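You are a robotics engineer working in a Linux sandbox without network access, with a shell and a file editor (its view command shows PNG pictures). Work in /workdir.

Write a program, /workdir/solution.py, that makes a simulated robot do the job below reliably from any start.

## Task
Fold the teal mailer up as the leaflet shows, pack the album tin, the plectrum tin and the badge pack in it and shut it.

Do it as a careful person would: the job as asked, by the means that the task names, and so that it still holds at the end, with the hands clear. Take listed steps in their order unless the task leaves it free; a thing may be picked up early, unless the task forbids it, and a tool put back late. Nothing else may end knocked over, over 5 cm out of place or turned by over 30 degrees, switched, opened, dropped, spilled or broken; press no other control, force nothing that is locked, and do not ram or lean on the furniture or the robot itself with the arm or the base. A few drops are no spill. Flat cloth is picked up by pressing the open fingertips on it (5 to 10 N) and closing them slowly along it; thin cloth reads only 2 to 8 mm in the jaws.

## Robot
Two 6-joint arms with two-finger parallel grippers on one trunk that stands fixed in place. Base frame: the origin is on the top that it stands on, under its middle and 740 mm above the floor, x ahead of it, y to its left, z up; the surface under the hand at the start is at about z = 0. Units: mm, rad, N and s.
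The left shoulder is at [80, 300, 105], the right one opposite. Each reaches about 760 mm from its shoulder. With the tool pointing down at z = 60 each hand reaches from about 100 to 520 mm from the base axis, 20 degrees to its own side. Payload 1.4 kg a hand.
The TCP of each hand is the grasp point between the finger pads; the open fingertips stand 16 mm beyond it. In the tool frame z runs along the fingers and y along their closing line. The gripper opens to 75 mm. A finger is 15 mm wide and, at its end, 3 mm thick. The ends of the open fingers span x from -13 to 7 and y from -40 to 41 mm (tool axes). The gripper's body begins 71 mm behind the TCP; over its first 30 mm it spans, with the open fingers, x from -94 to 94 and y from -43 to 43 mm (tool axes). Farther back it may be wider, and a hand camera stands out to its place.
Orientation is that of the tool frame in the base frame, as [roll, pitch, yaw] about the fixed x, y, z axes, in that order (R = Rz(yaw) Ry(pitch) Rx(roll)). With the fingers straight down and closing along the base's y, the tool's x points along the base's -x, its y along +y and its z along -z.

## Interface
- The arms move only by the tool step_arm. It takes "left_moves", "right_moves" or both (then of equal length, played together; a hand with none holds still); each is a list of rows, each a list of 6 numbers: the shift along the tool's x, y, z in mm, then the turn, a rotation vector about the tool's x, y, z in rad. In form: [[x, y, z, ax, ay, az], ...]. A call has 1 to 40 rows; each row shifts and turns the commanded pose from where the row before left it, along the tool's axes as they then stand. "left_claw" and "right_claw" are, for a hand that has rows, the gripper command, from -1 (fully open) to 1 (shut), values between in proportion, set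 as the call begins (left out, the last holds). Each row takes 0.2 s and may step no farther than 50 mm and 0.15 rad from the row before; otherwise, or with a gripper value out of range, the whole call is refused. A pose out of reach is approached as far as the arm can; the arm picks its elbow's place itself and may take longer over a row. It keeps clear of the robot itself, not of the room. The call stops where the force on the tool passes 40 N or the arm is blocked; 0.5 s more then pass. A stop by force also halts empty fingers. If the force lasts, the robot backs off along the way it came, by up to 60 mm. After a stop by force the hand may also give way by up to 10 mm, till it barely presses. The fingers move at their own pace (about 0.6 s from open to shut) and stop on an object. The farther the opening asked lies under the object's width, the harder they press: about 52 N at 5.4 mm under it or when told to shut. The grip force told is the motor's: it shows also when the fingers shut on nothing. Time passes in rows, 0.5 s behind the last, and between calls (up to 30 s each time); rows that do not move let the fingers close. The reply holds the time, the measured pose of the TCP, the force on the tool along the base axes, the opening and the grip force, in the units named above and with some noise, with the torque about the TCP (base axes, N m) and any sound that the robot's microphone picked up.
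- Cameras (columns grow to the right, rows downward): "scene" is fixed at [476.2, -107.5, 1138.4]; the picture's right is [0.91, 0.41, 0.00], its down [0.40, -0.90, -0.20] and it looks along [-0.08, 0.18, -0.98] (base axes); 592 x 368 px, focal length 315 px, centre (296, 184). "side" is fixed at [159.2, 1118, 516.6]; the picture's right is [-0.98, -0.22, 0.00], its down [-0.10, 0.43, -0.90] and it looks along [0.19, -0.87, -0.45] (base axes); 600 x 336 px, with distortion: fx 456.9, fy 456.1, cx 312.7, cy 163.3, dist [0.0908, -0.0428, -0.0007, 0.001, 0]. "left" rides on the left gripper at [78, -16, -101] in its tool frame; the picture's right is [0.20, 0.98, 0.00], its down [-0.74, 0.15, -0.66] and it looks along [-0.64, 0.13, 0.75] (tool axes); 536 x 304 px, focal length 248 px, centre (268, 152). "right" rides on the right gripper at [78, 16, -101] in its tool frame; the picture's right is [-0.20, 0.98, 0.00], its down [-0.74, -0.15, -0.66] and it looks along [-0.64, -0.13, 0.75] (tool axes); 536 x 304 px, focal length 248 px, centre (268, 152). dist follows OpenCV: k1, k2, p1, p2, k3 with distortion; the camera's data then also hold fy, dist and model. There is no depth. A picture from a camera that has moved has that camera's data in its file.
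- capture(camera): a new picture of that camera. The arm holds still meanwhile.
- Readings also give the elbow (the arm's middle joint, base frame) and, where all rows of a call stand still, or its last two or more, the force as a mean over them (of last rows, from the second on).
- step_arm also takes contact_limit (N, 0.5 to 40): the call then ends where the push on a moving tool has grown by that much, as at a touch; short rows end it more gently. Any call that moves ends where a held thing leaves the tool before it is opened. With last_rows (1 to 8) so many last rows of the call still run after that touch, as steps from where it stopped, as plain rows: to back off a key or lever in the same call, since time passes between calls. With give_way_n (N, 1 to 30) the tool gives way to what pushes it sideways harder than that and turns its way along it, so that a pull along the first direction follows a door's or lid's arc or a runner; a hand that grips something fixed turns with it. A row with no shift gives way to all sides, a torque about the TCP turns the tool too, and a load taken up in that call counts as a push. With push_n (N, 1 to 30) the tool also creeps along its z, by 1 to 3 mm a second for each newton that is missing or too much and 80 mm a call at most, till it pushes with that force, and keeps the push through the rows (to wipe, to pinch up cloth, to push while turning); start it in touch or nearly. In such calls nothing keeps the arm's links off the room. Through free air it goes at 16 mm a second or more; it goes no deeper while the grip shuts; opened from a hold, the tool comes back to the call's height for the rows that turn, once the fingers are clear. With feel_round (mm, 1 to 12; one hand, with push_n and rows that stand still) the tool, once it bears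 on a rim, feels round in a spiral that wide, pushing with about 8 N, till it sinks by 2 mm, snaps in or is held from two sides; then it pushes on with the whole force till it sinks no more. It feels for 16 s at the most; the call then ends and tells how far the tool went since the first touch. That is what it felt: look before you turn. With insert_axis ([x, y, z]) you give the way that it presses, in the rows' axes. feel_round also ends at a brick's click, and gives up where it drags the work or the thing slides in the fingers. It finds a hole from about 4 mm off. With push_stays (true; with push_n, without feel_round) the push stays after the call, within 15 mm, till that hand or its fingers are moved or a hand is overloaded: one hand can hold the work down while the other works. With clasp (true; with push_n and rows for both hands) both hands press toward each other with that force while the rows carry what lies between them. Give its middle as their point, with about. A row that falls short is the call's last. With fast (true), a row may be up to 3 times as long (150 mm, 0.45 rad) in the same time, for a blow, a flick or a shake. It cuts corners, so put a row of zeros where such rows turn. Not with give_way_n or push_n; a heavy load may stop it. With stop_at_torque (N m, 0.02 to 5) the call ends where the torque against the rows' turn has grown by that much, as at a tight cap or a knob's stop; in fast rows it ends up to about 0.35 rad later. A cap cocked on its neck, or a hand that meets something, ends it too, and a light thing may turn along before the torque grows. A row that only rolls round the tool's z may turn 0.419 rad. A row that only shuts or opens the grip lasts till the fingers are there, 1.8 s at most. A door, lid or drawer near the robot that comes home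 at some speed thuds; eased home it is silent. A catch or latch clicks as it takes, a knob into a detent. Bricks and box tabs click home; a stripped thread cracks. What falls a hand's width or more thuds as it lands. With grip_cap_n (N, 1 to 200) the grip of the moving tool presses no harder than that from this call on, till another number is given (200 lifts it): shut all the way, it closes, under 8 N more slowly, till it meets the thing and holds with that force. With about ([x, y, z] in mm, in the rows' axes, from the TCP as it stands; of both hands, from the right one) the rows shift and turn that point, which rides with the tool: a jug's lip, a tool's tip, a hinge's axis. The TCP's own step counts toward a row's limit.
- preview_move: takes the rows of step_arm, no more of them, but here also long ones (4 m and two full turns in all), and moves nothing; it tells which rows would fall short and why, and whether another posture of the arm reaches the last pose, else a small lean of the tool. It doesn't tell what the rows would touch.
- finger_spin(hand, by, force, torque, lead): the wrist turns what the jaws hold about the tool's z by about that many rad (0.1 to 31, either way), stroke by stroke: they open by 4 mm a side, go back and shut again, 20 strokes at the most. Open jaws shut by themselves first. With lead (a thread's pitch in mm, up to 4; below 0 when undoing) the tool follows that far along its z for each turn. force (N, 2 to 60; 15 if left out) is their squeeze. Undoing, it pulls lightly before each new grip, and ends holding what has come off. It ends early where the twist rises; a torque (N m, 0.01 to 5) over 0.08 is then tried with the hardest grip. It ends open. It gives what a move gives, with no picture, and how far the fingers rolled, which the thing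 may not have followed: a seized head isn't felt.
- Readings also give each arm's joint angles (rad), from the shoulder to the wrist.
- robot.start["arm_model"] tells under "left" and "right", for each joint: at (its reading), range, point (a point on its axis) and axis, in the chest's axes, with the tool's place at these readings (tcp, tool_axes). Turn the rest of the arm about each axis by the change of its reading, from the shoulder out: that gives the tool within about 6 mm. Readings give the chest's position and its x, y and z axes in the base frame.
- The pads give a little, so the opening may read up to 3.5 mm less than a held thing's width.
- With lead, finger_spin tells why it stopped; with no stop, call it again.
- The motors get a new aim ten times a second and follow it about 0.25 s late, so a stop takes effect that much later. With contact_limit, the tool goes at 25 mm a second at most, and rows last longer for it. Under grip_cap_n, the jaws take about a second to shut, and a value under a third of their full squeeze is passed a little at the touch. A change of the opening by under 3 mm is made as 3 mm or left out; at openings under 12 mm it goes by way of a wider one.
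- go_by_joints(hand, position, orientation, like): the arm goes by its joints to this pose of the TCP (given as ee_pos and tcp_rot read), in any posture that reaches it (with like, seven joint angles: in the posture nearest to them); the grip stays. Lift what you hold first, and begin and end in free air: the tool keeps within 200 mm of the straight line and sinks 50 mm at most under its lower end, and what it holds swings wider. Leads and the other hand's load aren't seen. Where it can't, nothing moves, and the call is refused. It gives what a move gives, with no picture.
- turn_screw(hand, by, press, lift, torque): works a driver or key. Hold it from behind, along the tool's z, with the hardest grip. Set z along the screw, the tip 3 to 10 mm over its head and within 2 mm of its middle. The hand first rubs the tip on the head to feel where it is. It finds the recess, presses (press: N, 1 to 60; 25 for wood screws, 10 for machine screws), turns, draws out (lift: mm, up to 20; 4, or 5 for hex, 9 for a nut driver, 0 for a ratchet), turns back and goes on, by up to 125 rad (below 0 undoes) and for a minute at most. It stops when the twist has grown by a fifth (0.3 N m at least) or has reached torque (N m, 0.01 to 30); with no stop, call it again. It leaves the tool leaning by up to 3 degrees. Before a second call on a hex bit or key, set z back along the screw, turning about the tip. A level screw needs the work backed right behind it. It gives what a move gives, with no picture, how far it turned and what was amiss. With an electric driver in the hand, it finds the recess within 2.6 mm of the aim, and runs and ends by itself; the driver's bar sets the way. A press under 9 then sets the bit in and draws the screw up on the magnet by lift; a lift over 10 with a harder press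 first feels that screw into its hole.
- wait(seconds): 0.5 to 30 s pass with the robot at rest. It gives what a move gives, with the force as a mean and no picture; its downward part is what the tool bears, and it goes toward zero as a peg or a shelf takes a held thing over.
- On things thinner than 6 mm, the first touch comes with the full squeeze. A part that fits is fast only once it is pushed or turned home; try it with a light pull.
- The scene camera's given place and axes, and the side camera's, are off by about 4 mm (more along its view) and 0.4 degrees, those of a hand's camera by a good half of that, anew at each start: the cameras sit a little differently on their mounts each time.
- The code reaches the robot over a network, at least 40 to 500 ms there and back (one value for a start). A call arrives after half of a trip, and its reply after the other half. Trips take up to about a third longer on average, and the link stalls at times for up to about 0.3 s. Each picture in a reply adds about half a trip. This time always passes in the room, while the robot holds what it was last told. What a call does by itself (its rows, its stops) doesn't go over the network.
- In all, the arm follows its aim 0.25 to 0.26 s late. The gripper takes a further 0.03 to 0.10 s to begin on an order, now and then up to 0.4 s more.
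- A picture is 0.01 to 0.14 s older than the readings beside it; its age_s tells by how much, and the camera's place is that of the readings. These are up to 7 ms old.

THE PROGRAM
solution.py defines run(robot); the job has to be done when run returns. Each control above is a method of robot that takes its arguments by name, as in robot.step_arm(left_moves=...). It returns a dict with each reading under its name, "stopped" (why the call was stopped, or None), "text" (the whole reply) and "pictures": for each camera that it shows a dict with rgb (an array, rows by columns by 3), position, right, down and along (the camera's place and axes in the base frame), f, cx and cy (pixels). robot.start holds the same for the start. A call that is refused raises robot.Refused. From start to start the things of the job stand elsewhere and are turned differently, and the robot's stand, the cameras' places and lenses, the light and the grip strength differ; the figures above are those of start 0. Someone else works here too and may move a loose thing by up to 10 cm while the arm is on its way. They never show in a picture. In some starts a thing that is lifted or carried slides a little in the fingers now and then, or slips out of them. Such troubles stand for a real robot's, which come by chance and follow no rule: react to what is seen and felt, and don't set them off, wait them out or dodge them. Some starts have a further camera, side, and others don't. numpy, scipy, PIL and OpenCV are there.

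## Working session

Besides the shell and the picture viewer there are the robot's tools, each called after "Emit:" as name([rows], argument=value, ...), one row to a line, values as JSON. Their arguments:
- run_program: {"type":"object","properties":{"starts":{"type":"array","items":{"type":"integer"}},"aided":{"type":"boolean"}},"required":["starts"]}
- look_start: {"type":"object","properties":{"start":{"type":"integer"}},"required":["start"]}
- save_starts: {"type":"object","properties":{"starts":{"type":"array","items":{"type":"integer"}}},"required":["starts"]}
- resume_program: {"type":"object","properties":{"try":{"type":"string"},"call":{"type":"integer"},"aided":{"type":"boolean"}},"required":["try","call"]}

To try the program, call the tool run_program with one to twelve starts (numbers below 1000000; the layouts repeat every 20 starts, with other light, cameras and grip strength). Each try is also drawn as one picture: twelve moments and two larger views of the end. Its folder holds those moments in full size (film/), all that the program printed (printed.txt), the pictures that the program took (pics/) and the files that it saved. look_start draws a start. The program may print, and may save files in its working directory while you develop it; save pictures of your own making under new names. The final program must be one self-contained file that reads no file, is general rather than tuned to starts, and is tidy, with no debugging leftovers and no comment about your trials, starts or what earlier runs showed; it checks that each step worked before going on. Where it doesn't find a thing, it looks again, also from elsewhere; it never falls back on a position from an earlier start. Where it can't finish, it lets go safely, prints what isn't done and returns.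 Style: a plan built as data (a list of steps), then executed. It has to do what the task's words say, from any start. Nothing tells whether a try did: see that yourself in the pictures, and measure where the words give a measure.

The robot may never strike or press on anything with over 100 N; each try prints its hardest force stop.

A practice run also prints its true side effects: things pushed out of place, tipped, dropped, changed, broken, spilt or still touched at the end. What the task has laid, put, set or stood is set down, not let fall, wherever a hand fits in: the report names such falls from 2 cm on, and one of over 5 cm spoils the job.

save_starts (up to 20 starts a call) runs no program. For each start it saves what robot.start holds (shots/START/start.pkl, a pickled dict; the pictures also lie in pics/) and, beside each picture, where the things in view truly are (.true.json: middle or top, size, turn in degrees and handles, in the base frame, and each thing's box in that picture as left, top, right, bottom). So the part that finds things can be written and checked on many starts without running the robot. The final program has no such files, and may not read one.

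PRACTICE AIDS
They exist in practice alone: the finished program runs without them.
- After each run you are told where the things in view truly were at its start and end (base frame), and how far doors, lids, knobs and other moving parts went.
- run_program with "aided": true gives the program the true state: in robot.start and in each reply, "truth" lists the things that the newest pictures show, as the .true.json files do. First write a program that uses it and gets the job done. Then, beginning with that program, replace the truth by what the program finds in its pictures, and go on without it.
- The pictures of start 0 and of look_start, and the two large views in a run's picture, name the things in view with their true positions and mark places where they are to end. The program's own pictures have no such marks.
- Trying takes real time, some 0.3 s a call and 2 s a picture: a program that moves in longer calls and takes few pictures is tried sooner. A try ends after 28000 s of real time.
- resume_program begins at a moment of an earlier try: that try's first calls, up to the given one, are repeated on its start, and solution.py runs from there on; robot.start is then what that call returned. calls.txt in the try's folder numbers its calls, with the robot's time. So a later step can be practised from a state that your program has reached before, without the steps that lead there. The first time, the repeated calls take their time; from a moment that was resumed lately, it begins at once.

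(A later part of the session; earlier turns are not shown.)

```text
truly, at the end (base frame, mm): teal mailer middle [314.0, -22.0, 2.0], turned -92.0 degrees; album tin middle [323.0, -24.0, 11.0], turned 177.0 degrees; teal mailer inside top [318.0, -22.0, 3.0], turned -92.0 degrees; plectrum tin middle [585.0, -637.0, -732.0], turned 37.0 degrees; badge pack middle [249.0, -419.0, 8.0], turned 180.0 degrees; teal mailer right lid wing middle [371.0, -139.0, 132.0], turned to 1.1 degrees (shut 90.0, open 0.0); teal mailer right wall top middle [310.0, -117.0, 75.0], turned to 81.0 degrees (shut 90.0, open 0.0); teal mailer right outer wall middle [310.0, -120.0, 38.0], turned to 89.7 degrees (shut 90.0, open 0.0); teal mailer right front ear middle [277.0, -116.0, 37.0], turned to 89.5 degrees (shut 90.0, open 0.0); teal mailer right inner wall middle [310.0, -113.0, 40.0], turned to 98.4 degrees (shut 90.0, open 0.0); teal mailer right back ear middle [343.0, -118.0, 37.0], turned to 89.5 degrees (shut 90.0, open 0.0); teal mailer lid middle [376.0, -24.0, 132.0], turned to -1.0 degrees (shut 90.0, open 0.0); teal mailer tuck flap middle [367.0, -24.0, 220.0], turned to 20.2 degrees (shut 90.0, open 0.0); teal mailer front wall middle [254.0, -19.0, 38.0], turned to 89.1 degrees (shut 90.0, open 0.0); teal mailer back wall middle [373.0, -24.0, 38.0], turned to 89.1 degrees (shut 90.0, open 0.0); teal mailer left wall top middle [318.0, 73.0, 75.0], turned to 81.2 degrees (shut 90.0, open 0.0)
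truly, parts that move: teal mailer left inner wall turns from 90 (shut) to 0 (open) degrees: 0 at the start, -0.1 to 109.5 on the way, 98.2 at the end; teal mailer left back ear turns from 90 (shut) to 0 (open) degrees: 0 at the start, -38.9 to 171.5 on the way, 89.5 at the end; teal mailer left wall top turns from 90 (shut) to 0 (open) degrees: 0 at the start, 0 to 98.3 on the way, 81.2 at the end; teal mailer right inner wall turns from 90 (shut) to 0 (open) degrees: 0 at the start, 0 to 110.9 on the way, 98.4 at the end; teal mailer left outer wall turns from 90 (shut) to 0 (open) degrees: -0 at the start, -0.1 to 89.9 on the way, 89.7 at the end; teal mailer left lid wing turns from 90 (shut) to 0 (open) degrees: 0 at the start, 0 to 0.1 on the way, 0.1 at the end; teal mailer right wall top turns from 90 (shut) to 0 (open) degrees: 0 at the start, 0 to 98.1 on the way, 81 at the end; teal mailer right outer wall turns from 90 (shut) to 0 (open) degrees: -0 at the start, -0 to 90 on the way, 89.7 at the end
!428 the plectrum tin is not to be seen.
!453 the plectrum tin is not to be seen.
!478 the plectrum tin is not to be seen.
FAILED pack the plectrum tin
478 F=89 B=89 T=20 lFE=90 lBE=90 lO=90 lW=81 lI=98 rFE=90 rBE=90 rO=90 rW=81 rI=98 @314,-22,0,-92

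start 246: the program ran to its end; ended at 1149 s after 532 calls; force stops 0; side effects: none; picture: runs/071_start246/film.png
truly, at the start (base frame, mm): teal mailer middle [372.0, 46.0, 2.0], turned 86.0 degrees; album tin middle [336.0, -316.0, 8.0], turned -13.0 degrees; teal mailer inside top [368.0, 46.0, 3.0], turned 86.0 degrees; plectrum tin middle [110.0, -139.0, 8.0], turned -116.0 degrees; badge pack middle [555.0, -98.0, 8.0], turned 98.0 degrees; teal mailer right inner wall middle [388.0, 260.0, 2.0], turned to 0.0 degrees (shut 90.0, open 0.0); teal mailer right wall top middle [385.0, 220.0, 2.0], turned to 0.0 degrees (shut 90.0, open 0.0); teal mailer right outer wall middle [382.0, 181.0, 2.0], turned to -0.0 degrees (shut 90.0, open 0.0); teal mailer left inner wall middle [355.0, -167.0, 2.0], turned to 0.0 degrees (shut 90.0, open 0.0); teal mailer right front ear middle [475.0, 160.0, 2.0], turned to -0.0 degrees (shut 90.0, open 0.0); teal mailer right back ear middle [287.0, 174.0, 2.0], turned to 0.0 degrees (shut 90.0, open 0.0); teal mailer left wall top middle [358.0, -128.0, 2.0], turned to 0.0 degrees (shut 90.0, open 0.0); teal mailer left outer wall middle [361.0, -88.0, 2.0], turned to -0.0 degrees (shut 90.0, open 0.0); teal mailer left front ear middle [456.0, -82.0, 2.0], turned to -0.0 degrees (shut 90.0, open 0.0); teal mailer right lid wing middle [192.0, 175.0, 2.0], turned to 0.0 degrees (shut 90.0, open 0.0); teal mailer left back ear middle [269.0, -68.0, 2.0], turned to 0.0 degrees (shut 90.0, open 0.0)
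truly, at the end (base frame, mm): teal mailer middle [318.0, -21.0, 2.0], turned -91.0 degrees; album tin middle [326.0, -21.0, 11.0], turned 0.0 degrees; teal mailer inside top [322.0, -21.0, 3.0], turned -91.0 degrees; plectrum tin middle [329.0, -22.0, 27.0], turned 179.0 degrees; badge pack middle [324.0, -20.0, 43.0], turned -3.0 degrees; teal mailer right wall top middle [317.0, -116.0, 75.0], turned to 81.5 degrees (shut 90.0, open 0.0); teal mailer right outer wall middle [317.0, -120.0, 38.0], turned to 89.7 degrees (shut 90.0, open 0.0); teal mailer right front ear middle [284.0, -116.0, 37.0], turned to 89.5 degrees (shut 90.0, open 0.0); teal mailer right inner wall middle [317.0, -113.0, 40.0], turned to 97.9 degrees (shut 90.0, open 0.0); teal mailer right lid wing middle [319.0, -109.0, 45.0], turned to 89.2 degrees (shut 90.0, open 0.0); teal mailer right back ear middle [349.0, -117.0, 36.0], turned to 89.5 degrees (shut 90.0, open 0.0); mailer leaflet middle [629.0, 505.0, 133.0], turned -90.0 degrees; teal mailer left wall top middle [320.0, 74.0, 75.0], turned to 81.4 degrees (shut 90.0, open 0.0); teal mailer left front ear middle [287.0, 74.0, 37.0], turned to 89.5 degrees (shut 90.0, open 0.0); teal mailer left outer wall middle [320.0, 77.0, 38.0], turned to 89.7 degrees (shut 90.0, open 0.0); teal mailer left inner wall middle [320.0, 70.0, 40.0], turned to 98.0 degrees (shut 90.0, open 0.0)
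truly, parts that move: teal mailer right inner wall turns from 90 (shut) to 0 (open) degrees: 0 at the start, 0 to 111.2 on the way, 97.9 at the end; teal mailer right wall top turns from 90 (shut) to 0 (open) degrees: 0 at the start, -0.1 to 97.4 on the way, 81.5 at the end; teal mailer right outer wall turns from 90 (shut) to 0 (open) degrees: -0 at the start, -0 to 90.3 on the way, 89.7 at the end; teal mailer left inner wall turns from 90 (shut) to 0 (open) degrees: 0 at the start, 0 to 110.8 on the way, 98 at the end; teal mailer right front ear turns from 90 (shut) to 0 (open) degrees: -0 at the start, -34.2 to 167.1 on the way, 89.5 at the end; teal mailer right back ear turns from 90 (shut) to 0 (open) degrees: 0 at the start, -45.6 to 171.9 on the way, 89.5 at the end; teal mailer left wall top turns from 90 (shut) to 0 (open) degrees: 0 at the start, 0 to 98.3 on the way, 81.4 at the end; teal mailer left outer wall turns from 90 (shut) to 0 (open) degrees: -0 at the start, -0.1 to 90.3 on the way, 89.7 at the end
!376 emulated: the held thing left the tool.
!421 emulated: the held thing left the tool.
!456 emulated: the held thing left the tool.
532 F=89 B=91 L=91 T=88 lFE=90 lBE=90 lWg=103 lO=90 lW=81 lI=98 rFE=90 rBE=90 rWg=89 rO=90 rW=82 rI=98 @318,-21,0,-91

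start 247: the program ran to its end; ended at 856 s after 467 calls; force stops 1, the hardest at 40 N; side effects: mo picks is still touched; picture: runs/071_start247/film.png
truly, at the start (base frame, mm): teal mailer middle [304.0, 211.0, 2.0], turned 156.0 degrees; album tin middle [331.0, -138.0, 8.0], turned -143.0 degrees; teal mailer inside top [302.0, 208.0, 3.0], turned 156.0 degrees; plectrum tin middle [627.0, -93.0, 8.0], turned 142.0 degrees; badge pack middle [508.0, -142.0, 8.0], turned 30.0 degrees; teal mailer front wall middle [343.0, 298.0, 2.0], turned to 0.0 degrees (shut 90.0, open 0.0); teal mailer left front ear middle [453.0, 247.0, 2.0], turned to -0.0 degrees (shut 90.0, open 0.0); teal mailer left outer wall middle [427.0, 156.0, 2.0], turned to -0.0 degrees (shut 90.0, open 0.0); teal mailer left wall top middle [463.0, 140.0, 2.0], turned to 0.0 degrees (shut 90.0, open 0.0); teal mailer right front ear middle [232.0, 347.0, 2.0], turned to -0.0 degrees (shut 90.0, open 0.0); teal mailer left inner wall middle [499.0, 124.0, 2.0], turned to 0.0 degrees (shut 90.0, open 0.0); teal mailer back wall middle [265.0, 124.0, 2.0], turned to -0.0 degrees (shut 90.0, open 0.0); teal mailer right outer wall middle [181.0, 266.0, 2.0], turned to -0.0 degrees (shut 90.0, open 0.0); teal mailer left back ear middle [376.0, 76.0, 2.0], turned to 0.0 degrees (shut 90.0, open 0.0); teal mailer right wall top middle [144.0, 283.0, 2.0], turned to 0.0 degrees (shut 90.0, open 0.0); teal mailer right back ear middle [155.0, 175.0, 2.0], turned to 0.0 degrees (shut 90.0, open 0.0)
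truly, at the end (base frame, mm): teal mailer middle [321.0, -15.0, 2.0], turned -89.0 degrees; album tin middle [329.0, -17.0, 11.0], turned -179.0 degrees; teal mailer inside top [325.0, -15.0, 3.0], turned -89.0 degrees; plectrum tin middle [492.0, -414.0, 44.0], turned 1.0 degrees; teal mailer right lid wing middle [384.0, -129.0, 132.0], turned to 1.0 degrees (shut 90.0, open 0.0); teal mailer right back ear middle [355.0, -110.0, 37.0], turned to 89.5 degrees (shut 90.0, open 0.0); teal mailer right outer wall middle [322.0, -114.0, 38.0], turned to 89.7 degrees (shut 90.0, open 0.0); teal mailer right wall top middle [322.0, -110.0, 75.0], turned to 80.7 degrees (shut 90.0, open 0.0); teal mailer right inner wall middle [322.0, -107.0, 40.0], turned to 98.6 degrees (shut 90.0, open 0.0); teal mailer left lid wing middle [381.0, 100.0, 132.0], turned to 0.1 degrees (shut 90.0, open 0.0); teal mailer right front ear middle [289.0, -111.0, 37.0], turned to 89.5 degrees (shut 90.0, open 0.0); mailer leaflet middle [629.0, 505.0, 133.0], turned -90.0 degrees; teal mailer left wall top middle [319.0, 80.0, 75.0], turned to 80.0 degrees (shut 90.0, open 0.0); teal mailer left outer wall middle [319.0, 83.0, 38.0], turned to 89.7 degrees (shut 90.0, open 0.0); teal mailer left front ear middle [286.0, 79.0, 37.0], turned to 89.5 degrees (shut 90.0, open 0.0); teal mailer left inner wall middle [319.0, 76.0, 40.0], turned to 99.4 degrees (shut 90.0, open 0.0)
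truly, parts that move: teal mailer front wall turns from 90 (shut) to 0 (open) degrees: 0 at the start, 0 to 149.8 on the way, 89.1 at the end; teal mailer left front ear turns from 90 (shut) to 0 (open) degrees: -0 at the start, -36.1 to 166.6 on the way, 89.5 at the end; teal mailer left outer wall turns from 90 (shut) to 0 (open) degrees: -0 at the start, -0.1 to 90.3 on the way, 89.7 at the end; teal mailer left wall top turns from 90 (shut) to 0 (open) degrees: 0 at the start, 0 to 98.2 on the way, 80 at the end; teal mailer right front ear turns from 90 (shut) to 0 (open) degrees: -0 at the start, -36.1 to 165.2 on the way, 89.5 at the end; teal mailer left inner wall turns from 90 (shut) to 0 (open) degrees: 0 at the start, -0.1 to 109.7 on the way, 99.4 at the end; teal mailer back wall turns from 90 (shut) to 0 (open) degrees: -0 at the start, -0.1 to 153.8 on the way, 89.2 at the end; teal mailer right outer wall turns from 90 (shut) to 0 (open) degrees: -0 at the start, -0 to 90.3 on the way, 89.7 at the end
!455 the right hand cannot reach [ 490. -420.    9.].
!461 the right hand cannot put down what it holds.
!467 the right hand cannot put down what it holds.
FAILED pack the plectrum tin
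467 F=89 B=89 T=20 lFE=90 lBE=90 lO=90 lW=80 lI=99 rFE=90 rBE=90 rO=90 rW=81 rI=99 @321,-15,0,-89

start 248: the program ran to its end; ended at 1447 s after 794 calls; force stops 0; side effects: none; picture: runs/071_start248/film.png
truly, at the start (base frame, mm): teal mailer middle [257.0, 158.0, 2.0], turned 8.0 degrees; album tin middle [126.0, -158.0, 8.0], turned 173.0 degrees; teal mailer inside top [257.0, 162.0, 3.0], turned 8.0 degrees; plectrum tin middle [274.0, -218.0, 8.0], turned 149.0 degrees; badge pack middle [250.0, -64.0, 8.0], turned -37.0 degrees; teal mailer right outer wall middle [391.0, 176.0, 2.0], turned to -0.0 degrees (shut 90.0, open 0.0); teal mailer right back ear middle [365.0, 267.0, 2.0], turned to 0.0 degrees (shut 90.0, open 0.0); teal mailer right wall top middle [431.0, 181.0, 2.0], turned to 0.0 degrees (shut 90.0, open 0.0); teal mailer right inner wall middle [470.0, 187.0, 2.0], turned to 0.0 degrees (shut 90.0, open 0.0); teal mailer right front ear middle [390.0, 81.0, 2.0], turned to -0.0 degrees (shut 90.0, open 0.0); teal mailer right lid wing middle [345.0, 361.0, 2.0], turned to 0.0 degrees (shut 90.0, open 0.0); teal mailer back wall middle [244.0, 252.0, 2.0], turned to -0.0 degrees (shut 90.0, open 0.0); teal mailer front wall middle [270.0, 63.0, 2.0], turned to 0.0 degrees (shut 90.0, open 0.0); teal mailer lid middle [232.0, 345.0, 2.0], turned to -0.0 degrees (shut 90.0, open 0.0); teal mailer left back ear middle [124.0, 235.0, 2.0], turned to 0.0 degrees (shut 90.0, open 0.0); teal mailer tuck flap middle [220.0, 435.0, 2.0], turned to -0.0 degrees (shut 90.0, open 0.0)
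truly, at the end (base frame, mm): teal mailer middle [324.0, -48.0, 2.0], turned -89.0 degrees; album tin middle [324.0, -49.0, 11.0], turned 179.0 degrees; teal mailer inside top [328.0, -48.0, 3.0], turned -89.0 degrees; plectrum tin middle [225.0, -53.0, 8.0], turned -180.0 degrees; badge pack middle [334.0, -48.0, 27.0], turned 1.0 degrees; mailer leaflet middle [489.0, 555.0, 133.0], turned -87.0 degrees; teal mailer right wall top middle [326.0, -143.0, 75.0], turned to 80.5 degrees (shut 90.0, open 0.0); teal mailer right front ear middle [293.0, -144.0, 37.0], turned to 89.5 degrees (shut 90.0, open 0.0); teal mailer right outer wall middle [326.0, -146.0, 38.0], turned to 89.7 degrees (shut 90.0, open 0.0); teal mailer right inner wall middle [326.0, -139.0, 40.0], turned to 98.9 degrees (shut 90.0, open 0.0); teal mailer right lid wing middle [328.0, -135.0, 45.0], turned to 89.2 degrees (shut 90.0, open 0.0); teal mailer right back ear middle [358.0, -142.0, 36.0], turned to 89.5 degrees (shut 90.0, open 0.0); teal mailer left wall top middle [322.0, 47.0, 75.0], turned to 81.3 degrees (shut 90.0, open 0.0); teal mailer left outer wall middle [322.0, 51.0, 38.0], turned to 89.7 degrees (shut 90.0, open 0.0); teal mailer left front ear middle [289.0, 46.0, 37.0], turned to 89.5 degrees (shut 90.0, open 0.0); teal mailer lid middle [324.0, -48.0, 72.0], turned to 91.3 degrees (shut 90.0, open 0.0)
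truly, parts that move: teal mailer right outer wall turns from 90 (shut) to 0 (open) degrees: -0 at the start, -0 to 90.3 on the way, 89.7 at the end; teal mailer right back ear turns from 90 (shut) to 0 (open) degrees: 0 at the start, -34.4 to 172 on the way, 89.5 at the end; teal mailer right wall top turns from 90 (shut) to 0 (open) degrees: 0 at the start, 0 to 98.2 on the way, 80.5 at the end; teal mailer right inner wall turns from 90 (shut) to 0 (open) degrees: 0 at the start, 0 to 109.3 on the way, 98.9 at the end; teal mailer right front ear turns from 90 (shut) to 0 (open) degrees: -0 at the start, -40.6 to 171 on the way, 89.5 at the end; teal mailer right lid wing turns from 90 (shut) to 0 (open) degrees: 0 at the start, 0 to 107.4 on the way, 89.2 at the end; teal mailer back wall turns from 90 (shut) to 0 (open) degrees: -0 at the start, -0 to 150.6 on the way, 91 at the end; teal mailer front wall turns from 90 (shut) to 0 (open) degrees: 0 at the start, -0.1 to 151.1 on the way, 89.3 at the end
!599 the badge pack does not get down into the box.
!633 the badge pack does not get down into the box.
!667 the badge pack does not get down into the box.
!701 the badge pack does not get down into the box.
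794 F=89 B=91 L=91 T=88 lFE=90 lBE=90 lWg=103 lO=90 lW=81 lI=98 rFE=90 rBE=90 rWg=89 rO=90 rW=80 rI=99 @324,-48,0,-89

start 249: the program ran to its end; ended at 928 s after 534 calls; force stops 0; side effects: none; picture: runs/071_start249/film.png
truly, at the start (base frame, mm): teal mailer middle [393.0, 31.0, 2.0], turned -4.0 degrees; album tin middle [478.0, -208.0, 8.0], turned 162.0 degrees; teal mailer inside top [393.0, 35.0, 3.0], turned -4.0 degrees; plectrum tin middle [409.0, -322.0, 8.0], turned 169.0 degrees; badge pack middle [220.0, -146.0, 8.0], turned 78.0 degrees; teal mailer tuck flap middle [410.0, 310.0, 2.0], turned to -0.0 degrees (shut 90.0, open 0.0); teal mailer lid middle [404.0, 220.0, 2.0], turned to -0.0 degrees (shut 90.0, open 0.0); teal mailer left lid wing middle [290.0, 227.0, 2.0], turned to 0.0 degrees (shut 90.0, open 0.0); teal mailer right lid wing middle [518.0, 213.0, 2.0], turned to 0.0 degrees (shut 90.0, open 0.0); teal mailer back wall middle [399.0, 127.0, 2.0], turned to -0.0 degrees (shut 90.0, open 0.0); teal mailer left back ear middle [277.0, 133.0, 2.0], turned to 0.0 degrees (shut 90.0, open 0.0); teal mailer right back ear middle [520.0, 118.0, 2.0], turned to 0.0 degrees (shut 90.0, open 0.0); teal mailer front wall middle [387.0, -64.0, 2.0], turned to 0.0 degrees (shut 90.0, open 0.0); teal mailer right front ear middle [508.0, -70.0, 2.0], turned to -0.0 degrees (shut 90.0, open 0.0); teal mailer left front ear middle [266.0, -55.0, 2.0], turned to -0.0 degrees (shut 90.0, open 0.0); mailer leaflet middle [629.0, 505.0, 133.0], turned -90.0 degrees
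truly, at the end (base frame, mm): teal mailer middle [328.0, -33.0, 2.0], turned -87.0 degrees; album tin middle [337.0, -35.0, 11.0], turned 3.0 degrees; teal mailer inside top [332.0, -33.0, 3.0], turned -87.0 degrees; plectrum tin middle [339.0, -35.0, 27.0], turned -177.0 degrees; badge pack middle [342.0, -33.0, 43.0], turned 4.0 degrees; teal mailer right wall top middle [332.0, -128.0, 75.0], turned to 80.4 degrees (shut 90.0, open 0.0); teal mailer right front ear middle [299.0, -130.0, 37.0], turned to 89.5 degrees (shut 90.0, open 0.0); teal mailer right outer wall middle [332.0, -132.0, 38.0], turned to 89.7 degrees (shut 90.0, open 0.0); teal mailer right inner wall middle [332.0, -124.0, 40.0], turned to 99.0 degrees (shut 90.0, open 0.0); teal mailer right lid wing middle [333.0, -120.0, 45.0], turned to 89.2 degrees (shut 90.0, open 0.0); teal mailer right back ear middle [364.0, -127.0, 36.0], turned to 89.5 degrees (shut 90.0, open 0.0); mailer leaflet middle [629.0, 505.0, 133.0], turned -90.0 degrees; teal mailer left wall top middle [323.0, 62.0, 75.0], turned to 81.0 degrees (shut 90.0, open 0.0); teal mailer left outer wall middle [323.0, 65.0, 38.0], turned to 89.7 degrees (shut 90.0, open 0.0); teal mailer left front ear middle [290.0, 60.0, 37.0], turned to 89.5 degrees (shut 90.0, open 0.0); teal mailer left inner wall middle [323.0, 58.0, 40.0], turned to 98.4 degrees (shut 90.0, open 0.0)
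truly, parts that move: teal mailer tuck flap turns from 90 (shut) to 0 (open) degrees: -0 at the start, -0 to 127 on the way, 88.4 at the end; teal mailer lid turns from 90 (shut) to 0 (open) degrees: -0 at the start, -1.3 to 91.3 on the way, 91.3 at the end; teal mailer left lid wing turns from 90 (shut) to 0 (open) degrees: 0 at the start, -6.1 to 172 on the way, 103.1 at the end; teal mailer right lid wing turns from 90 (shut) to 0 (open) degrees: 0 at the start, 0 to 108.8 on the way, 89.2 at the end; teal mailer back wall turns from 90 (shut) to 0 (open) degrees: -0 at the start, -0.1 to 151.1 on the way, 91 at the end; teal mailer left back ear turns from 90 (shut) to 0 (open) degrees: 0 at the start, -36.2 to 153.6 on the way, 89.5 at the end; teal mailer right back ear turns from 90 (shut) to 0 (open) degrees: 0 at the start, -36.2 to 171.9 on the way, 89.5 at the end; teal mailer front wall turns from 90 (shut) to 0 (open) degrees: 0 at the start, 0 to 151.3 on the way, 89.3 at the end
!373 emulated: the held thing left the tool.
!406 emulated: the held thing left the tool.
!452 emulated: the held thing left the tool.
534 F=89 B=91 L=91 T=88 lFE=90 lBE=90 lWg=103 lO=90 lW=81 lI=98 rFE=90 rBE=90 rWg=89 rO=90 rW=80 rI=99 @328,-33,0,-87

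start 253: the program ran to its end; ended at 1237 s after 649 calls; force stops 0; side effects: mo box on the floor; mo album on the floor; mo badges is still touched; picture: runs/071_start253/film.png
truly, at the start (base frame, mm): teal mailer middle [221.0, 106.0, 2.0], turned -137.0 degrees; album tin middle [172.0, -215.0, 8.0], turned 159.0 degrees; teal mailer inside top [224.0, 103.0, 3.0], turned -137.0 degrees; plectrum tin middle [321.0, -294.0, 8.0], turned -130.0 degrees; badge pack middle [573.0, -65.0, 8.0], turned 34.0 degrees; teal mailer left inner wall middle [378.0, 251.0, 2.0], turned to 0.0 degrees (shut 90.0, open 0.0); teal mailer left wall top middle [350.0, 225.0, 2.0], turned to 0.0 degrees (shut 90.0, open 0.0); teal mailer left outer wall middle [320.0, 198.0, 2.0], turned to -0.0 degrees (shut 90.0, open 0.0); teal mailer left front ear middle [246.0, 258.0, 2.0], turned to -0.0 degrees (shut 90.0, open 0.0); teal mailer left back ear middle [374.0, 119.0, 2.0], turned to 0.0 degrees (shut 90.0, open 0.0); teal mailer tuck flap middle [411.0, -99.0, 2.0], turned to -0.0 degrees (shut 90.0, open 0.0); teal mailer right lid wing middle [266.0, -110.0, 2.0], turned to 0.0 degrees (shut 90.0, open 0.0); teal mailer left lid wing middle [434.0, 45.0, 2.0], turned to 0.0 degrees (shut 90.0, open 0.0); teal mailer lid middle [350.0, -33.0, 2.0], turned to -0.0 degrees (shut 90.0, open 0.0); teal mailer front wall middle [157.0, 176.0, 2.0], turned to 0.0 degrees (shut 90.0, open 0.0); teal mailer back wall middle [286.0, 36.0, 2.0], turned to -0.0 degrees (shut 90.0, open 0.0)
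truly, at the end (base frame, mm): teal mailer middle [572.0, -487.0, -679.0], turned 179.0 degrees; album tin middle [365.0, -730.0, -732.0], turned -54.0 degrees; plectrum tin middle [495.0, -634.0, -729.0], turned 82.0 degrees; badge pack middle [180.0, -74.0, 131.0], turned 75.0 degrees; mailer leaflet middle [629.0, 505.0, 133.0], turned -90.0 degrees; bench video light middle [296.0, 810.0, 257.0], turned 54.0 degrees
truly, parts that move: teal mailer left inner wall turns from 90 (shut) to 0 (open) degrees: 0 at the start, -0.2 to 106 on the way, 97.3 at the end; teal mailer left wall top turns from 90 (shut) to 0 (open) degrees: 0 at the start, 0 to 98.2 on the way, 82.1 at the end; teal mailer left outer wall turns from 90 (shut) to 0 (open) degrees: -0 at the start, -0.1 to 90.2 on the way, 89.7 at the end; teal mailer left front ear turns from 90 (shut) to 0 (open) degrees: -0 at the start, -43.4 to 167.5 on the way, 89.5 at the end; teal mailer left back ear turns from 90 (shut) to 0 (open) degrees: 0 at the start, -34.2 to 160.9 on the way, 89.5 at the end; teal mailer tuck flap turns from 90 (shut) to 0 (open) degrees: -0 at the start, -0 to 52.8 on the way, 20.6 at the end; teal mailer right lid wing turns from 90 (shut) to 0 (open) degrees: 0 at the start, 0 to 1.3 on the way, 1 at the end; teal mailer left lid wing turns from 90 (shut) to 0 (open) degrees: 0 at the start, -7.7 to 0.2 on the way, -7.6 at the end
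!550 the badge pack does not get between the fingers.
!595 the right hand finds no free way.
!649 the cameras do not make out the mailer.
FAILED pack the badge pack
649 F=89 B=90 T=21 lFE=90 lBE=90 lWg=-8 lO=90 lW=82 lI=97 rFE=90 rBE=90 rO=90 rW=80 rI=100 @572,-487,-681,179

start 257: the program ran to its end; ended at 899 s after 521 calls; force stops 0; side effects: none; picture: runs/071_start257/film.png
truly, at the start (base frame, mm): teal mailer middle [310.0, 102.0, 2.0], turned -95.0 degrees; album tin middle [199.0, -232.0, 8.0], turned -86.0 degrees; teal mailer inside top [314.0, 102.0, 3.0], turned -95.0 degrees; plectrum tin middle [345.0, -228.0, 8.0], turned -33.0 degrees; badge pack middle [492.0, -181.0, 8.0], turned -99.0 degrees; teal mailer left inner wall middle [330.0, 315.0, 2.0], turned to 0.0 degrees (shut 90.0, open 0.0); teal mailer left wall top middle [327.0, 276.0, 2.0], turned to 0.0 degrees (shut 90.0, open 0.0); teal mailer left back ear middle [415.0, 214.0, 2.0], turned to 0.0 degrees (shut 90.0, open 0.0); teal mailer left outer wall middle [323.0, 237.0, 2.0], turned to -0.0 degrees (shut 90.0, open 0.0); teal mailer left lid wing middle [509.0, 198.0, 2.0], turned to 0.0 degrees (shut 90.0, open 0.0); teal mailer left front ear middle [228.0, 232.0, 2.0], turned to -0.0 degrees (shut 90.0, open 0.0); teal mailer back wall middle [405.0, 93.0, 2.0], turned to -0.0 degrees (shut 90.0, open 0.0); teal mailer right inner wall middle [290.0, -111.0, 2.0], turned to 0.0 degrees (shut 90.0, open 0.0); teal mailer lid middle [499.0, 85.0, 2.0], turned to -0.0 degrees (shut 90.0, open 0.0); teal mailer right wall top middle [294.0, -72.0, 2.0], turned to 0.0 degrees (shut 90.0, open 0.0); teal mailer front wall middle [215.0, 111.0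, 2.0], turned to -0.0 degrees (shut 90.0, open 0.0)
truly, at the end (base frame, mm): teal mailer middle [320.0, -19.0, 2.0], turned -87.0 degrees; album tin middle [329.0, -18.0, 11.0], turned 3.0 degrees; teal mailer inside top [324.0, -19.0, 3.0], turned -87.0 degrees; plectrum tin middle [334.0, -18.0, 27.0], turned 3.0 degrees; badge pack middle [335.0, -18.0, 43.0], turned -177.0 degrees; teal mailer right wall top middle [325.0, -114.0, 75.0], turned to 80.7 degrees (shut 90.0, open 0.0); teal mailer right front ear middle [292.0, -116.0, 37.0], turned to 89.5 degrees (shut 90.0, open 0.0); teal mailer right outer wall middle [325.0, -117.0, 38.0], turned to 89.7 degrees (shut 90.0, open 0.0); teal mailer right inner wall middle [325.0, -110.0, 40.0], turned to 98.6 degrees (shut 90.0, open 0.0); teal mailer right lid wing middle [326.0, -106.0, 45.0], turned to 89.2 degrees (shut 90.0, open 0.0); teal mailer right back ear middle [357.0, -113.0, 36.0], turned to 89.5 degrees (shut 90.0, open 0.0); mailer leaflet middle [629.0, 505.0, 133.0], turned -90.0 degrees; teal mailer left wall top middle [316.0, 76.0, 75.0], turned to 80.6 degrees (shut 90.0, open 0.0); teal mailer left outer wall middle [316.0, 79.0, 38.0], turned to 89.7 degrees (shut 90.0, open 0.0); teal mailer left front ear middle [283.0, 74.0, 37.0], turned to 89.5 degrees (shut 90.0, open 0.0); teal mailer left inner wall middle [316.0, 72.0, 40.0], turned to 98.8 degrees (shut 90.0, open 0.0)
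truly, parts that move: teal mailer left inner wall turns from 90 (shut) to 0 (open) degrees: 0 at the start, 0 to 110.6 on the way, 98.8 at the end; teal mailer left wall top turns from 90 (shut) to 0 (open) degrees: 0 at the start, 0 to 98.3 on the way, 80.6 at the end; teal mailer left back ear turns from 90 (shut) to 0 (open) degrees: 0 at the start, -44.6 to 171.4 on the way, 89.5 at the end; teal mailer left outer wall turns from 90 (shut) to 0 (open) degrees: -0 at the start, -0.1 to 90.3 on the way, 89.7 at the end; teal mailer left lid wing turns from 90 (shut) to 0 (open) degrees: 0 at the start, 0 to 172 on the way, 103.2 at the end; teal mailer left front ear turns from 90 (shut) to 0 (open) degrees: -0 at the start, -37.7 to 166.8 on the way, 89.5 at the end; teal mailer back wall turns from 90 (shut) to 0 (open) degrees: -0 at the start, -0 to 153.4 on the way, 91 at the end; teal mailer right inner wall turns from 90 (shut) to 0 (open) degrees: 0 at the start, -0.1 to 110.5 on the way, 98.6 at the end
!366 emulated: the held thing left the tool.
!415 emulated: the held thing left the tool.
!449 emulated: the held thing left the tool.
521 F=89 B=91 L=91 T=88 lFE=90 lBE=90 lWg=103 lO=90 lW=81 lI=99 rFE=90 rBE=90 rWg=89 rO=90 rW=81 rI=99 @320,-19,0,-87
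```

```bash
cd /workdir; grep -n '##' runs/071_start241/log.txt | cut -c1-170 | tail -9; n=$(grep '## fold in the left back' runs/071_start241/log.txt | cut -d' ' -f1); ./L 071_start241 $n 470 | cut -c1-190
```

```text
150:168 ## fold up the front wall t=283 T=16 @347,-111,0,6 17:12
185:209 ## fold up the back wall t=354 F=81 T=16 lFE=-19 rFE=-19 @347,-104,0,7 17:14
215:246 ## turn the box t=454 F=74 B=97 T=22 lFE=-18 lBE=-35 rFE=-19 rBE=-35 @348,-113,0,5 17:19
240:276 ## fold in the left back ear t=524 F=75 B=93 T=22 lFE=-18 lBE=-35 rFE=-18 rBE=-35 @322,-16,0,-89 17:22
266:304 ## fold in the left front ear t=594 F=75 B=96 T=25 lFE=-18 lBE=4 rFE=-15 rBE=-35 @320,-8,0,-87 17:25
284:328 ## fold in the right back ear t=644 F=75 B=92 T=25 lFE=86 lBE=4 rFE=-15 rBE=-34 @322,-9,0,-88 17:27
312:362 ## fold in the right front ear t=708 F=74 B=75 L=-2 T=24 lFE=86 lBE=4 rFE=-15 rBE=74 rWg=-9 @329,-6,1,-87 17:30
320:372 ## roll the right wall t=727 F=75 B=76 L=-2 T=24 lFE=86 lBE=4 rFE=85 rBE=74 rWg=-9 @329,-3,0,-87 17:31
529:611 ## END t=1167 cpu=123 F=85 B=85 T=23 lFE=85 lBE=3 rFE=85 rBE=74 rWg=-6 rO=22 rW=34 rI=72 @319,-11,0,-87
276   LOOK left d[-3,-2,-0.7] F:74/75(58,58/63) B:93/93(81,96/122)
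276 ## fold in the left back ear t=524 F=75 B=93 T=22 lFE=-18 lBE=-35 rFE=-18 rBE=-35 @322,-16,0,-89 17:22
277 approach>travel  l[-184,113,65] e[1,-2,0] F[-1,-1,1] w0.0/40 
279   LOOK left d[-3,-2,-0.7]
280 sweep_finger  l[-63,80,39] e[-7,17,14] F[-7,-1,3] NEAR:lpalm-leaf5 B=120 L=-4 lBE=2 lWg=-6 @329,-32,0,-94
281 sweep_finger  l[-150,-2,109] e[0,-2,-1] F[2,-3,-2] B=100 L=-1 lBE=4 lWg=2 lO=-2 rFE=-14 rO=3 @315,-4,8,-86 the right forearm leant on something, up to 6 N
283   MISFIT left d[4,-14,-3.7] B:92/97(7,10/43?) lBE:83/4(6,6/6?) ~F ~B ~L ~lFE ~lWg ~lO
283   MISFIT left d[-4,1,-1.7] B:92/97(2,6/36?) lBE:83/4(0,0/0?) ~F ~B ~L ~lFE ~lWg
286   LOOK left d[-1,-6,-0.9] F:79/75(9,9/38?) B:98/97(26,29/39) L:-2/-1(0,3/3?) lFE:-51/-18(9,9/28?) lBE:74/4(6,6/16?) lWg:2/2(0,0/0?) ~lO
289   LOOK left d[-1,-4,-0.6] F:81/75(55,55/67) L:2/-1(30,30/56?) lFE:-20/-18(9,9/11) lBE:1/4(7,10/21?) lWg:16/1(3,3/26?) lO:4/-2(7,55/59) rFE:-20/-15 ~lWg
292   MISFIT left d[-2,-3,-0.6] F:81/75 L:-0/-1(30,32/75?) lBE:83/4(2,2/15?) lWg:-0/1(9,9/32?) lO:4/-2 rFE:-20/-15
292   MISFIT left d[0,-4,-0.6] F:81/75 L:-0/-1(31,33/77?) lBE:83/4(0,0/16?) lWg:-0/1(9,9/32?) lO:4/-2 rFE:-20/-15 ~lBE
295   MISFIT left d[-2,-3,-0.6] F:81/75 L:-0/-1(23,24/56?) lBE:83/4(0,0/18?) lWg:-0/1(9,9/29?) lO:4/-2 rFE:-20/-15 ~lBE
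295   LOOK left d[-5,-4,0.0] L:-7/-1(19,20/60?) lBE:82/4(0,0/17?) lWg:2/1(7,7/28?) ~B ~lBE
298   LOOK left d[-5,-4,0.1] L:-1/-1(36,36/70?) lBE:82/4(0,0/15?) lWg:0/1(3,3/25?) ~lBE ~lWg
298 !! Trying to fold in the left back ear: the cameras do not make out the left back ear.
300 let_go>grip  r[53,-67,43] e[-1,-1,-1] F[0,0,1] w48.9/0 rO=0 @320,-8,0,-87
301 let_go  r[53,-66,104] e[-1,0,0] F[-1,-1,-3] 
304 ## fold in the left front ear t=594 F=75 B=96 T=25 lFE=-18 lBE=4 rFE=-15 rBE=-35 @320,-8,0,-87 17:25
305 approach>travel  r[46,-81,103] e[-1,0,-1] F[0,0,1] w48.9/0 
307   LOOK right d[-4,-2,-0.9] lBE:82/4
308 hold_front>pinch_front  r[48,-70,44] e[1,0,0] F[0,-1,2] 
309 pinch_front>grip  r[47,-69,43] e[0,1,-1] F[0,0,2] w2.3/51 
310 approach>travel  l[-160,-113,72] e[0,-1,2] F[0,0,0] w0.0/39 
312   LOOK left d[-4,-2,-0.6] lBE:82/4 ~lBE
315   LOOK left d[-4,-2,-0.7] lBE:2/4(17,17/17)
318   LOOK left d[-5,-2,-0.8] lBE:4/4(15,21/22)
319 approach>travel  l[-159,-111,70] e[1,1,0] F[0,0,2] w0.0/39 
321   LOOK left d[-5,-2,-0.7]
322 sweep_finger  l[-57,-55,35] e[-1,5,-1] F[1,6,1] B=95 lFE=167 @322,-9,0,-88
323 sweep_finger  l[-150,-1,110] e[0,-1,0] F[0,-3,-3] B=92 lFE=86
325   LOOK left d[-5,-2,-0.3] B:91/92(32,51/56) lFE:87/86(8,13/19?)
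328   LOOK left d[-4,-3,-0.2] lFE:86/86(16,16/24)
328 ## fold in the right back ear t=644 F=75 B=92 T=25 lFE=86 lBE=4 rFE=-15 rBE=-34 @322,-9,0,-88 17:27
329 let_go>grip  r[46,-71,43] e[0,1,-1] F[1,-2,1] w49.1/0 
330 hold_front>let_go  r[47,-70,104] e[1,2,0] F[-1,0,-3] 
330    TIGHT left {'other': 7, 'front': 28} [230.  41. 116.]
332 approach>travel  l[-47,-83,106] e[0,0,3] F[2,4,3] w49.1/0 
334   LOOK left d[-4,-2,-0.2]
335 hold_front>pinch_front  l[-48,-70,45] e[-1,0,0] F[1,0,2] 
336 pinch_front>grip  l[-48,-69,45] e[-1,1,0] F[0,-1,3] w2.6/51 
337 approach>travel  r[183,115,65] e[-2,0,0] F[-1,-3,0] w0.0/39 
339   LOOK right d[-3,-3,-0.2]
340 sweep_finger  r[70,81,26] e[13,17,1] F[6,-2,1] rBE=53 rWg=-2 @328,5,0,-83
341 sweep_finger  r[150,1,109] e[0,1,-1] F[-3,-3,-2] B=89 lO=2 rBE=17 rWg=-9 @316,-25,6,-91
343   MISFIT right d[3,12,2.8] B:92/89(12,78/119?) rBE:83/17(8,12/12?) rWg:0/-9 ~L ~rWg
343   MISFIT right d[4,-6,0.8] B:92/89(10,77/130?) rBE:83/17(8,11/17?) rWg:0/-9 ~F ~B ~L ~rFE ~rWg
346   LOOK right d[-2,-1,0.0] F:76/75(25,25/28) B:87/89(15,85/108) L:1/-2(15,75/92) rFE:-18/-15(19,19/22) rBE:90/17(0,0/4?) rWg:-18/-9(12,21/25)
349   LOOK right d[-2,-2,-0.1] rBE:18/17(13,20/20) rWg:-17/-9(18,27/31)
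352   LOOK right d[-3,-4,-0.2] rBE:17/17(17,24/24)
353 approach>travel  r[185,116,66] e[0,1,1] F[-2,-3,0] w0.0/40 
355   LOOK right d[-3,-3,0.1]
356 sweep_finger  r[54,58,23] e[-2,-6,-2] F[2,-5,0] F=73 B=75 rBE=141 @332,-4,2,-87
357 sweep_finger  r[150,1,109] e[0,1,-1] F[-3,-4,-2] rBE=74 @330,-6,1,-87
359   LOOK right d[-5,-3,-0.7] B:74/75(46,151/160) rBE:74/74(13,20/23)
362   LOOK right d[-3,-3,-0.8] B:74/75(129,233/241) rBE:74/74(23,30/30)
362 ## fold in the right front ear t=708 F=74 B=75 L=-2 T=24 lFE=86 lBE=4 rFE=-15 rBE=74 rWg=-9 @329,-6,1,-87 17:30
363 approach>travel  r[159,-111,72] e[-1,1,2] F[1,4,0] w0.0/39 
365   LOOK right d[-5,-2,-1.1]
366 sweep_finger  r[54,-55,37] e[-2,5,1] F[0,3,-2] lO=0 rFE=164 @330,-3,0,-87
367 sweep_finger  r[149,2,111] e[-1,2,1] F[-2,-4,-2] rFE=85
369   LOOK right d[-5,-3,-0.3] B:75/76(74,153/158) rFE:82/85(11,11/12?)
372   LOOK right d[-4,-2,-0.3] rFE:85/85(18,18/28)
372 ## roll the right wall t=727 F=75 B=76 L=-2 T=24 lFE=86 lBE=4 rFE=85 rBE=74 rWg=-9 @329,-3,0,-87 17:31
374   LOOK right d[-3,-2,-0.2] F:76/75(37,37/52) B:75/76(85,164/172)
375 square_up>swing  l[-45,-66,46] e[-3,3,-1] F[-2,-2,-1] F=85 @325,-6,0,-87
377   LOOK right d[-3,-1,-0.7] F:86/85(37,37/42) B:76/76(71,150/155)
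378 approach>travel  r[190,127,133] e[0,-1,-1] F[-1,-2,0] w0.0/40 
380   LOOK right d[-3,-2,-0.7]
381 nudge_back>sweep_finger  r[127,85,140] e[-1,3,0] F[0,2,-1] B=89
382 nudge_back>sweep_finger  r[200,111,140] e[0,1,1] F[-3,-6,-2] 
384   LOOK right d[-3,-3,-0.8] F:85/85(0,0/0?) B:88/89(8,57/61)
387   LOOK right d[-3,-1,-0.9] F:85/85(62,62/66)
388 approach>travel  r[274,-10,47] e[-1,2,2] F[-2,-1,1] w0.0/40 
390   LOOK right d[-3,-2,-0.9]
391 roll_wall  r[271,-12,13] e[-1,0,1] F[2,1,2] 
392 roll_wall>swing  l[-53,-62,58] e[-2,3,5] F[3,1,3] lO=3 lW=4 @325,-6,18,-87
393 roll_wall  r[222,-11,24] e[-2,1,0] F[1,0,-3] 
394 roll_wall>swing  l[-45,-65,47] e[0,1,0] F[-3,-1,-1] lO=1 lW=1 rO=11 rW=6 rI=5 @323,-8,1,-87
395 roll_wall  r[206,-11,70] e[0,1,-2] F[4,2,-3] B=85 rO=26 rW=9 rI=8
396 roll_wall  r[228,-12,40] e[1,0,-1] F[-2,-1,0] w74.9/0 B=83 rO=30 rW=6 rI=6
397 roll_wall  r[112,-11,101] e[1,1,-1] F[3,4,1] B=78 rFE=90 rBE=90 rO=90 rW=8
398 roll_wall  r[80,-12,74] e[0,0,0] F[2,-1,1] rBE=94 rW=64 rI=25 @322,-5,0,-87
399 roll_wall  r[97,-14,24] e[3,-2,-1] F[-2,-1,3] rBE=89 rI=86
400 latch  r[99,-14,25] e[4,-2,-7] F[0,-1,-2] w8.3/51 B=80 rI=116 @322,-11,2,-87
401 latch  r[99,-23,16] e[4,-11,-11] F[-1,0,15] w8.6/32 B=82 rW=61 rI=119 @320,-10,0,-88
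402 latch  r[99,-23,16] e[4,-11,-11] F[-1,1,16] w8.6/21 
403 latch  r[99,-23,16] e[4,-11,-11] F[0,1,16] w8.8/16 
404 latch  r[99,-23,16] e[4,-11,-11] F[-1,0,15] w8.8/11 
405 latch  r[100,-17,20] e[1,6,1] F[0,-1,0] 
406 latch>grip  r[98,-16,23] e[-1,7,3] F[0,0,-2] w15.1/1 rW=57 rI=116
407 latch  r[98,-14,28] e[3,-2,-4] F[0,0,-5]  @321,-12,1,-88
408 latch  r[101,-13,29] e[6,-1,-3] F[0,0,-4] w8.3/36 rI=121
409 latch>grip  r[98,-12,29] e[3,0,-3] F[-2,1,-3] w15.6/0 rI=116
410 latch>grip  r[100,-12,29] e[5,0,-3] F[0,0,0] w8.8/6 rW=60 rI=120
411 latch  r[99,-18,23] e[3,-6,-4] F[-1,1,12] w9.1/7  @320,-10,0,-88
412 latch  r[100,-23,12] e[5,-11,-15] F[-2,2,13] w9.1/8 rW=62 rI=118
413 latch  r[99,-26,6] e[4,-14,-21] F[-2,3,14] w9.1/9 
414 latch  r[100,-20,9] e[1,6,0] F[2,-1,0] 
415 latch>grip  r[98,-19,11] e[-1,7,1] F[-1,-1,-3] w15.1/0 rW=58 rI=116
416 latch  r[98,-14,26] e[3,-2,-6] F[0,0,-5] rW=55 rI=118 @322,-13,3,-88
417 latch  r[102,-14,27] e[7,-2,-5] F[0,1,-4] w8.3/37 F=87 rW=58 rI=121
418 latch  r[99,-25,18] e[4,-13,-9] F[-1,1,18] w8.3/36  @317,-10,0,-88
419 latch  r[99,-24,18] e[4,-12,-9] F[-2,1,18] w8.3/37 
420 latch  r[99,-24,18] e[4,-12,-9] F[0,2,18] w8.3/37 
421 latch  r[99,-24,18] e[4,-12,-9] F[-1,1,17] w8.3/36 
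422 latch  r[99,-18,21] e[0,6,1] F[0,-1,-3] rW=60
423 latch>grip  r[99,-19,22] e[0,6,1] F[-2,1,-2] w15.6/1 rW=58 rI=117
424 latch  r[98,-14,29] e[3,-2,-3] F[0,0,-3] rW=56 @320,-12,1,-88
425 latch  r[101,-13,29] e[6,-1,-3] F[0,0,0] w8.3/37 rW=58 rI=121
426 latch>grip  r[99,-13,30] e[4,-1,-2] F[-1,0,-3] w15.3/1 F=85 rI=117
427 latch>grip  r[100,-12,31] e[5,0,-1] F[1,-1,0] w8.6/19 rI=121
428 latch  r[99,-18,25] e[4,-6,-2] F[2,-2,14] w8.6/19 rW=60 @320,-10,0,-88
429 latch  r[100,-21,21] e[5,-9,-6] F[1,-1,20] w8.6/19 rI=119
430 latch  r[101,-23,19] e[6,-11,-8] F[0,0,23] w8.6/20 
431 latch  r[99,-14,28] e[-1,9,6] F[0,-1,1] 
432 latch>grip  r[99,-14,28] e[-1,9,6] F[0,-1,-2] w14.8/0 rI=117
433 latch  r[98,-12,30] e[3,0,-2] F[-3,1,-2] rW=57
434 latch  r[99,-12,31] e[4,0,-1] F[0,1,0] w8.3/36 rW=59 rI=121
435 latch  r[100,-19,24] e[4,-7,-3] F[0,0,20] w8.3/36 
436 latch  r[100,-19,24] e[4,-7,-3] F[0,-1,20] w8.3/36 
437 latch  r[100,-19,24] e[4,-7,-3] F[-1,0,21] w8.3/36 
438 latch  r[100,-19,24] e[4,-7,-3] F[-1,-1,21] w8.3/36 
439 latch  r[99,-13,29] e[0,6,2] F[0,0,1] 
440 latch>grip  r[99,-12,30] e[-1,7,3] F[1,0,-3] w15.6/1 rW=57 rI=117
441 latch  r[96,-11,32] e[1,1,0] F[-1,1,-2] 
442 latch  r[99,-11,32] e[4,1,0] F[1,-2,-1] w8.3/37 rI=121
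443 latch>grip  r[97,-11,32] e[2,1,0] F[1,0,-2] w15.3/0 rI=116
444 latch>grip  r[98,-11,33] e[3,1,1] F[0,0,0] w8.6/17 rW=59 rI=120
445 latch  r[97,-15,29] e[2,-3,2] F[-1,1,18] w8.6/17 
446 latch  r[99,-19,23] e[4,-6,-4] F[0,0,22] w8.6/16 rW=61
447 latch  r[99,-20,22] e[4,-8,-5] F[1,0,24] w8.6/17 rI=118
448 latch  r[97,-11,32] e[-1,9,7] F[-2,2,0] 
449 latch>grip  r[97,-12,32] e[-2,9,7] F[-1,0,0] w14.8/0 rW=59 rI=116
450 latch  r[96,-11,33] e[1,1,1] F[1,0,-2] rW=57
451 latch>grip  r[96,-10,33] e[1,2,1] F[-1,0,-2] w38.0/0 rW=52 rI=107
452 latch  r[96,-10,106] e[1,2,1] F[0,0,-2] rFE=86 rBE=80 rO=51 rW=34 rI=73 @322,-10,0,-88
454   LOOK right d[0,-2,0.5] rBE:90/80 rO:21/51(28,30/43?) rW:80/34(28,28/41?) rI:99/73(13,13/23?) ~rBE
457   LOOK right d[-1,-2,0.2] rBE:88/80(0,0/0?) rO:51/51(61,61/62) rW:44/34(51,51/52?) rI:63/73(51,51/51?)
460   LOOK right d[-1,-2,0.0] rBE:72/80(0,2/2?) rO:52/51(48,68/73) rW:41/34(37,57/60?) rI:69/73(16,36/39?)
463   LOOK right d[-1,-2,0.0] rBE:68/80(0,2/2?) rW:37/34(37,56/58?) rI:73/73(16,35/37?)
463 !! Trying to roll the right wall: the tabs of the right wall did not click.
464 let_go>grip  l[-47,-64,46] e[1,-1,-1] F[-1,-1,0] w49.4/0 F=82
465 let_go  l[-49,-64,106] e[-1,-1,-1] F[0,-1,-3] 
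470 approach>travel  l[-47,-69,106] e[0,-1,1] F[2,2,2] w48.9/0 
```

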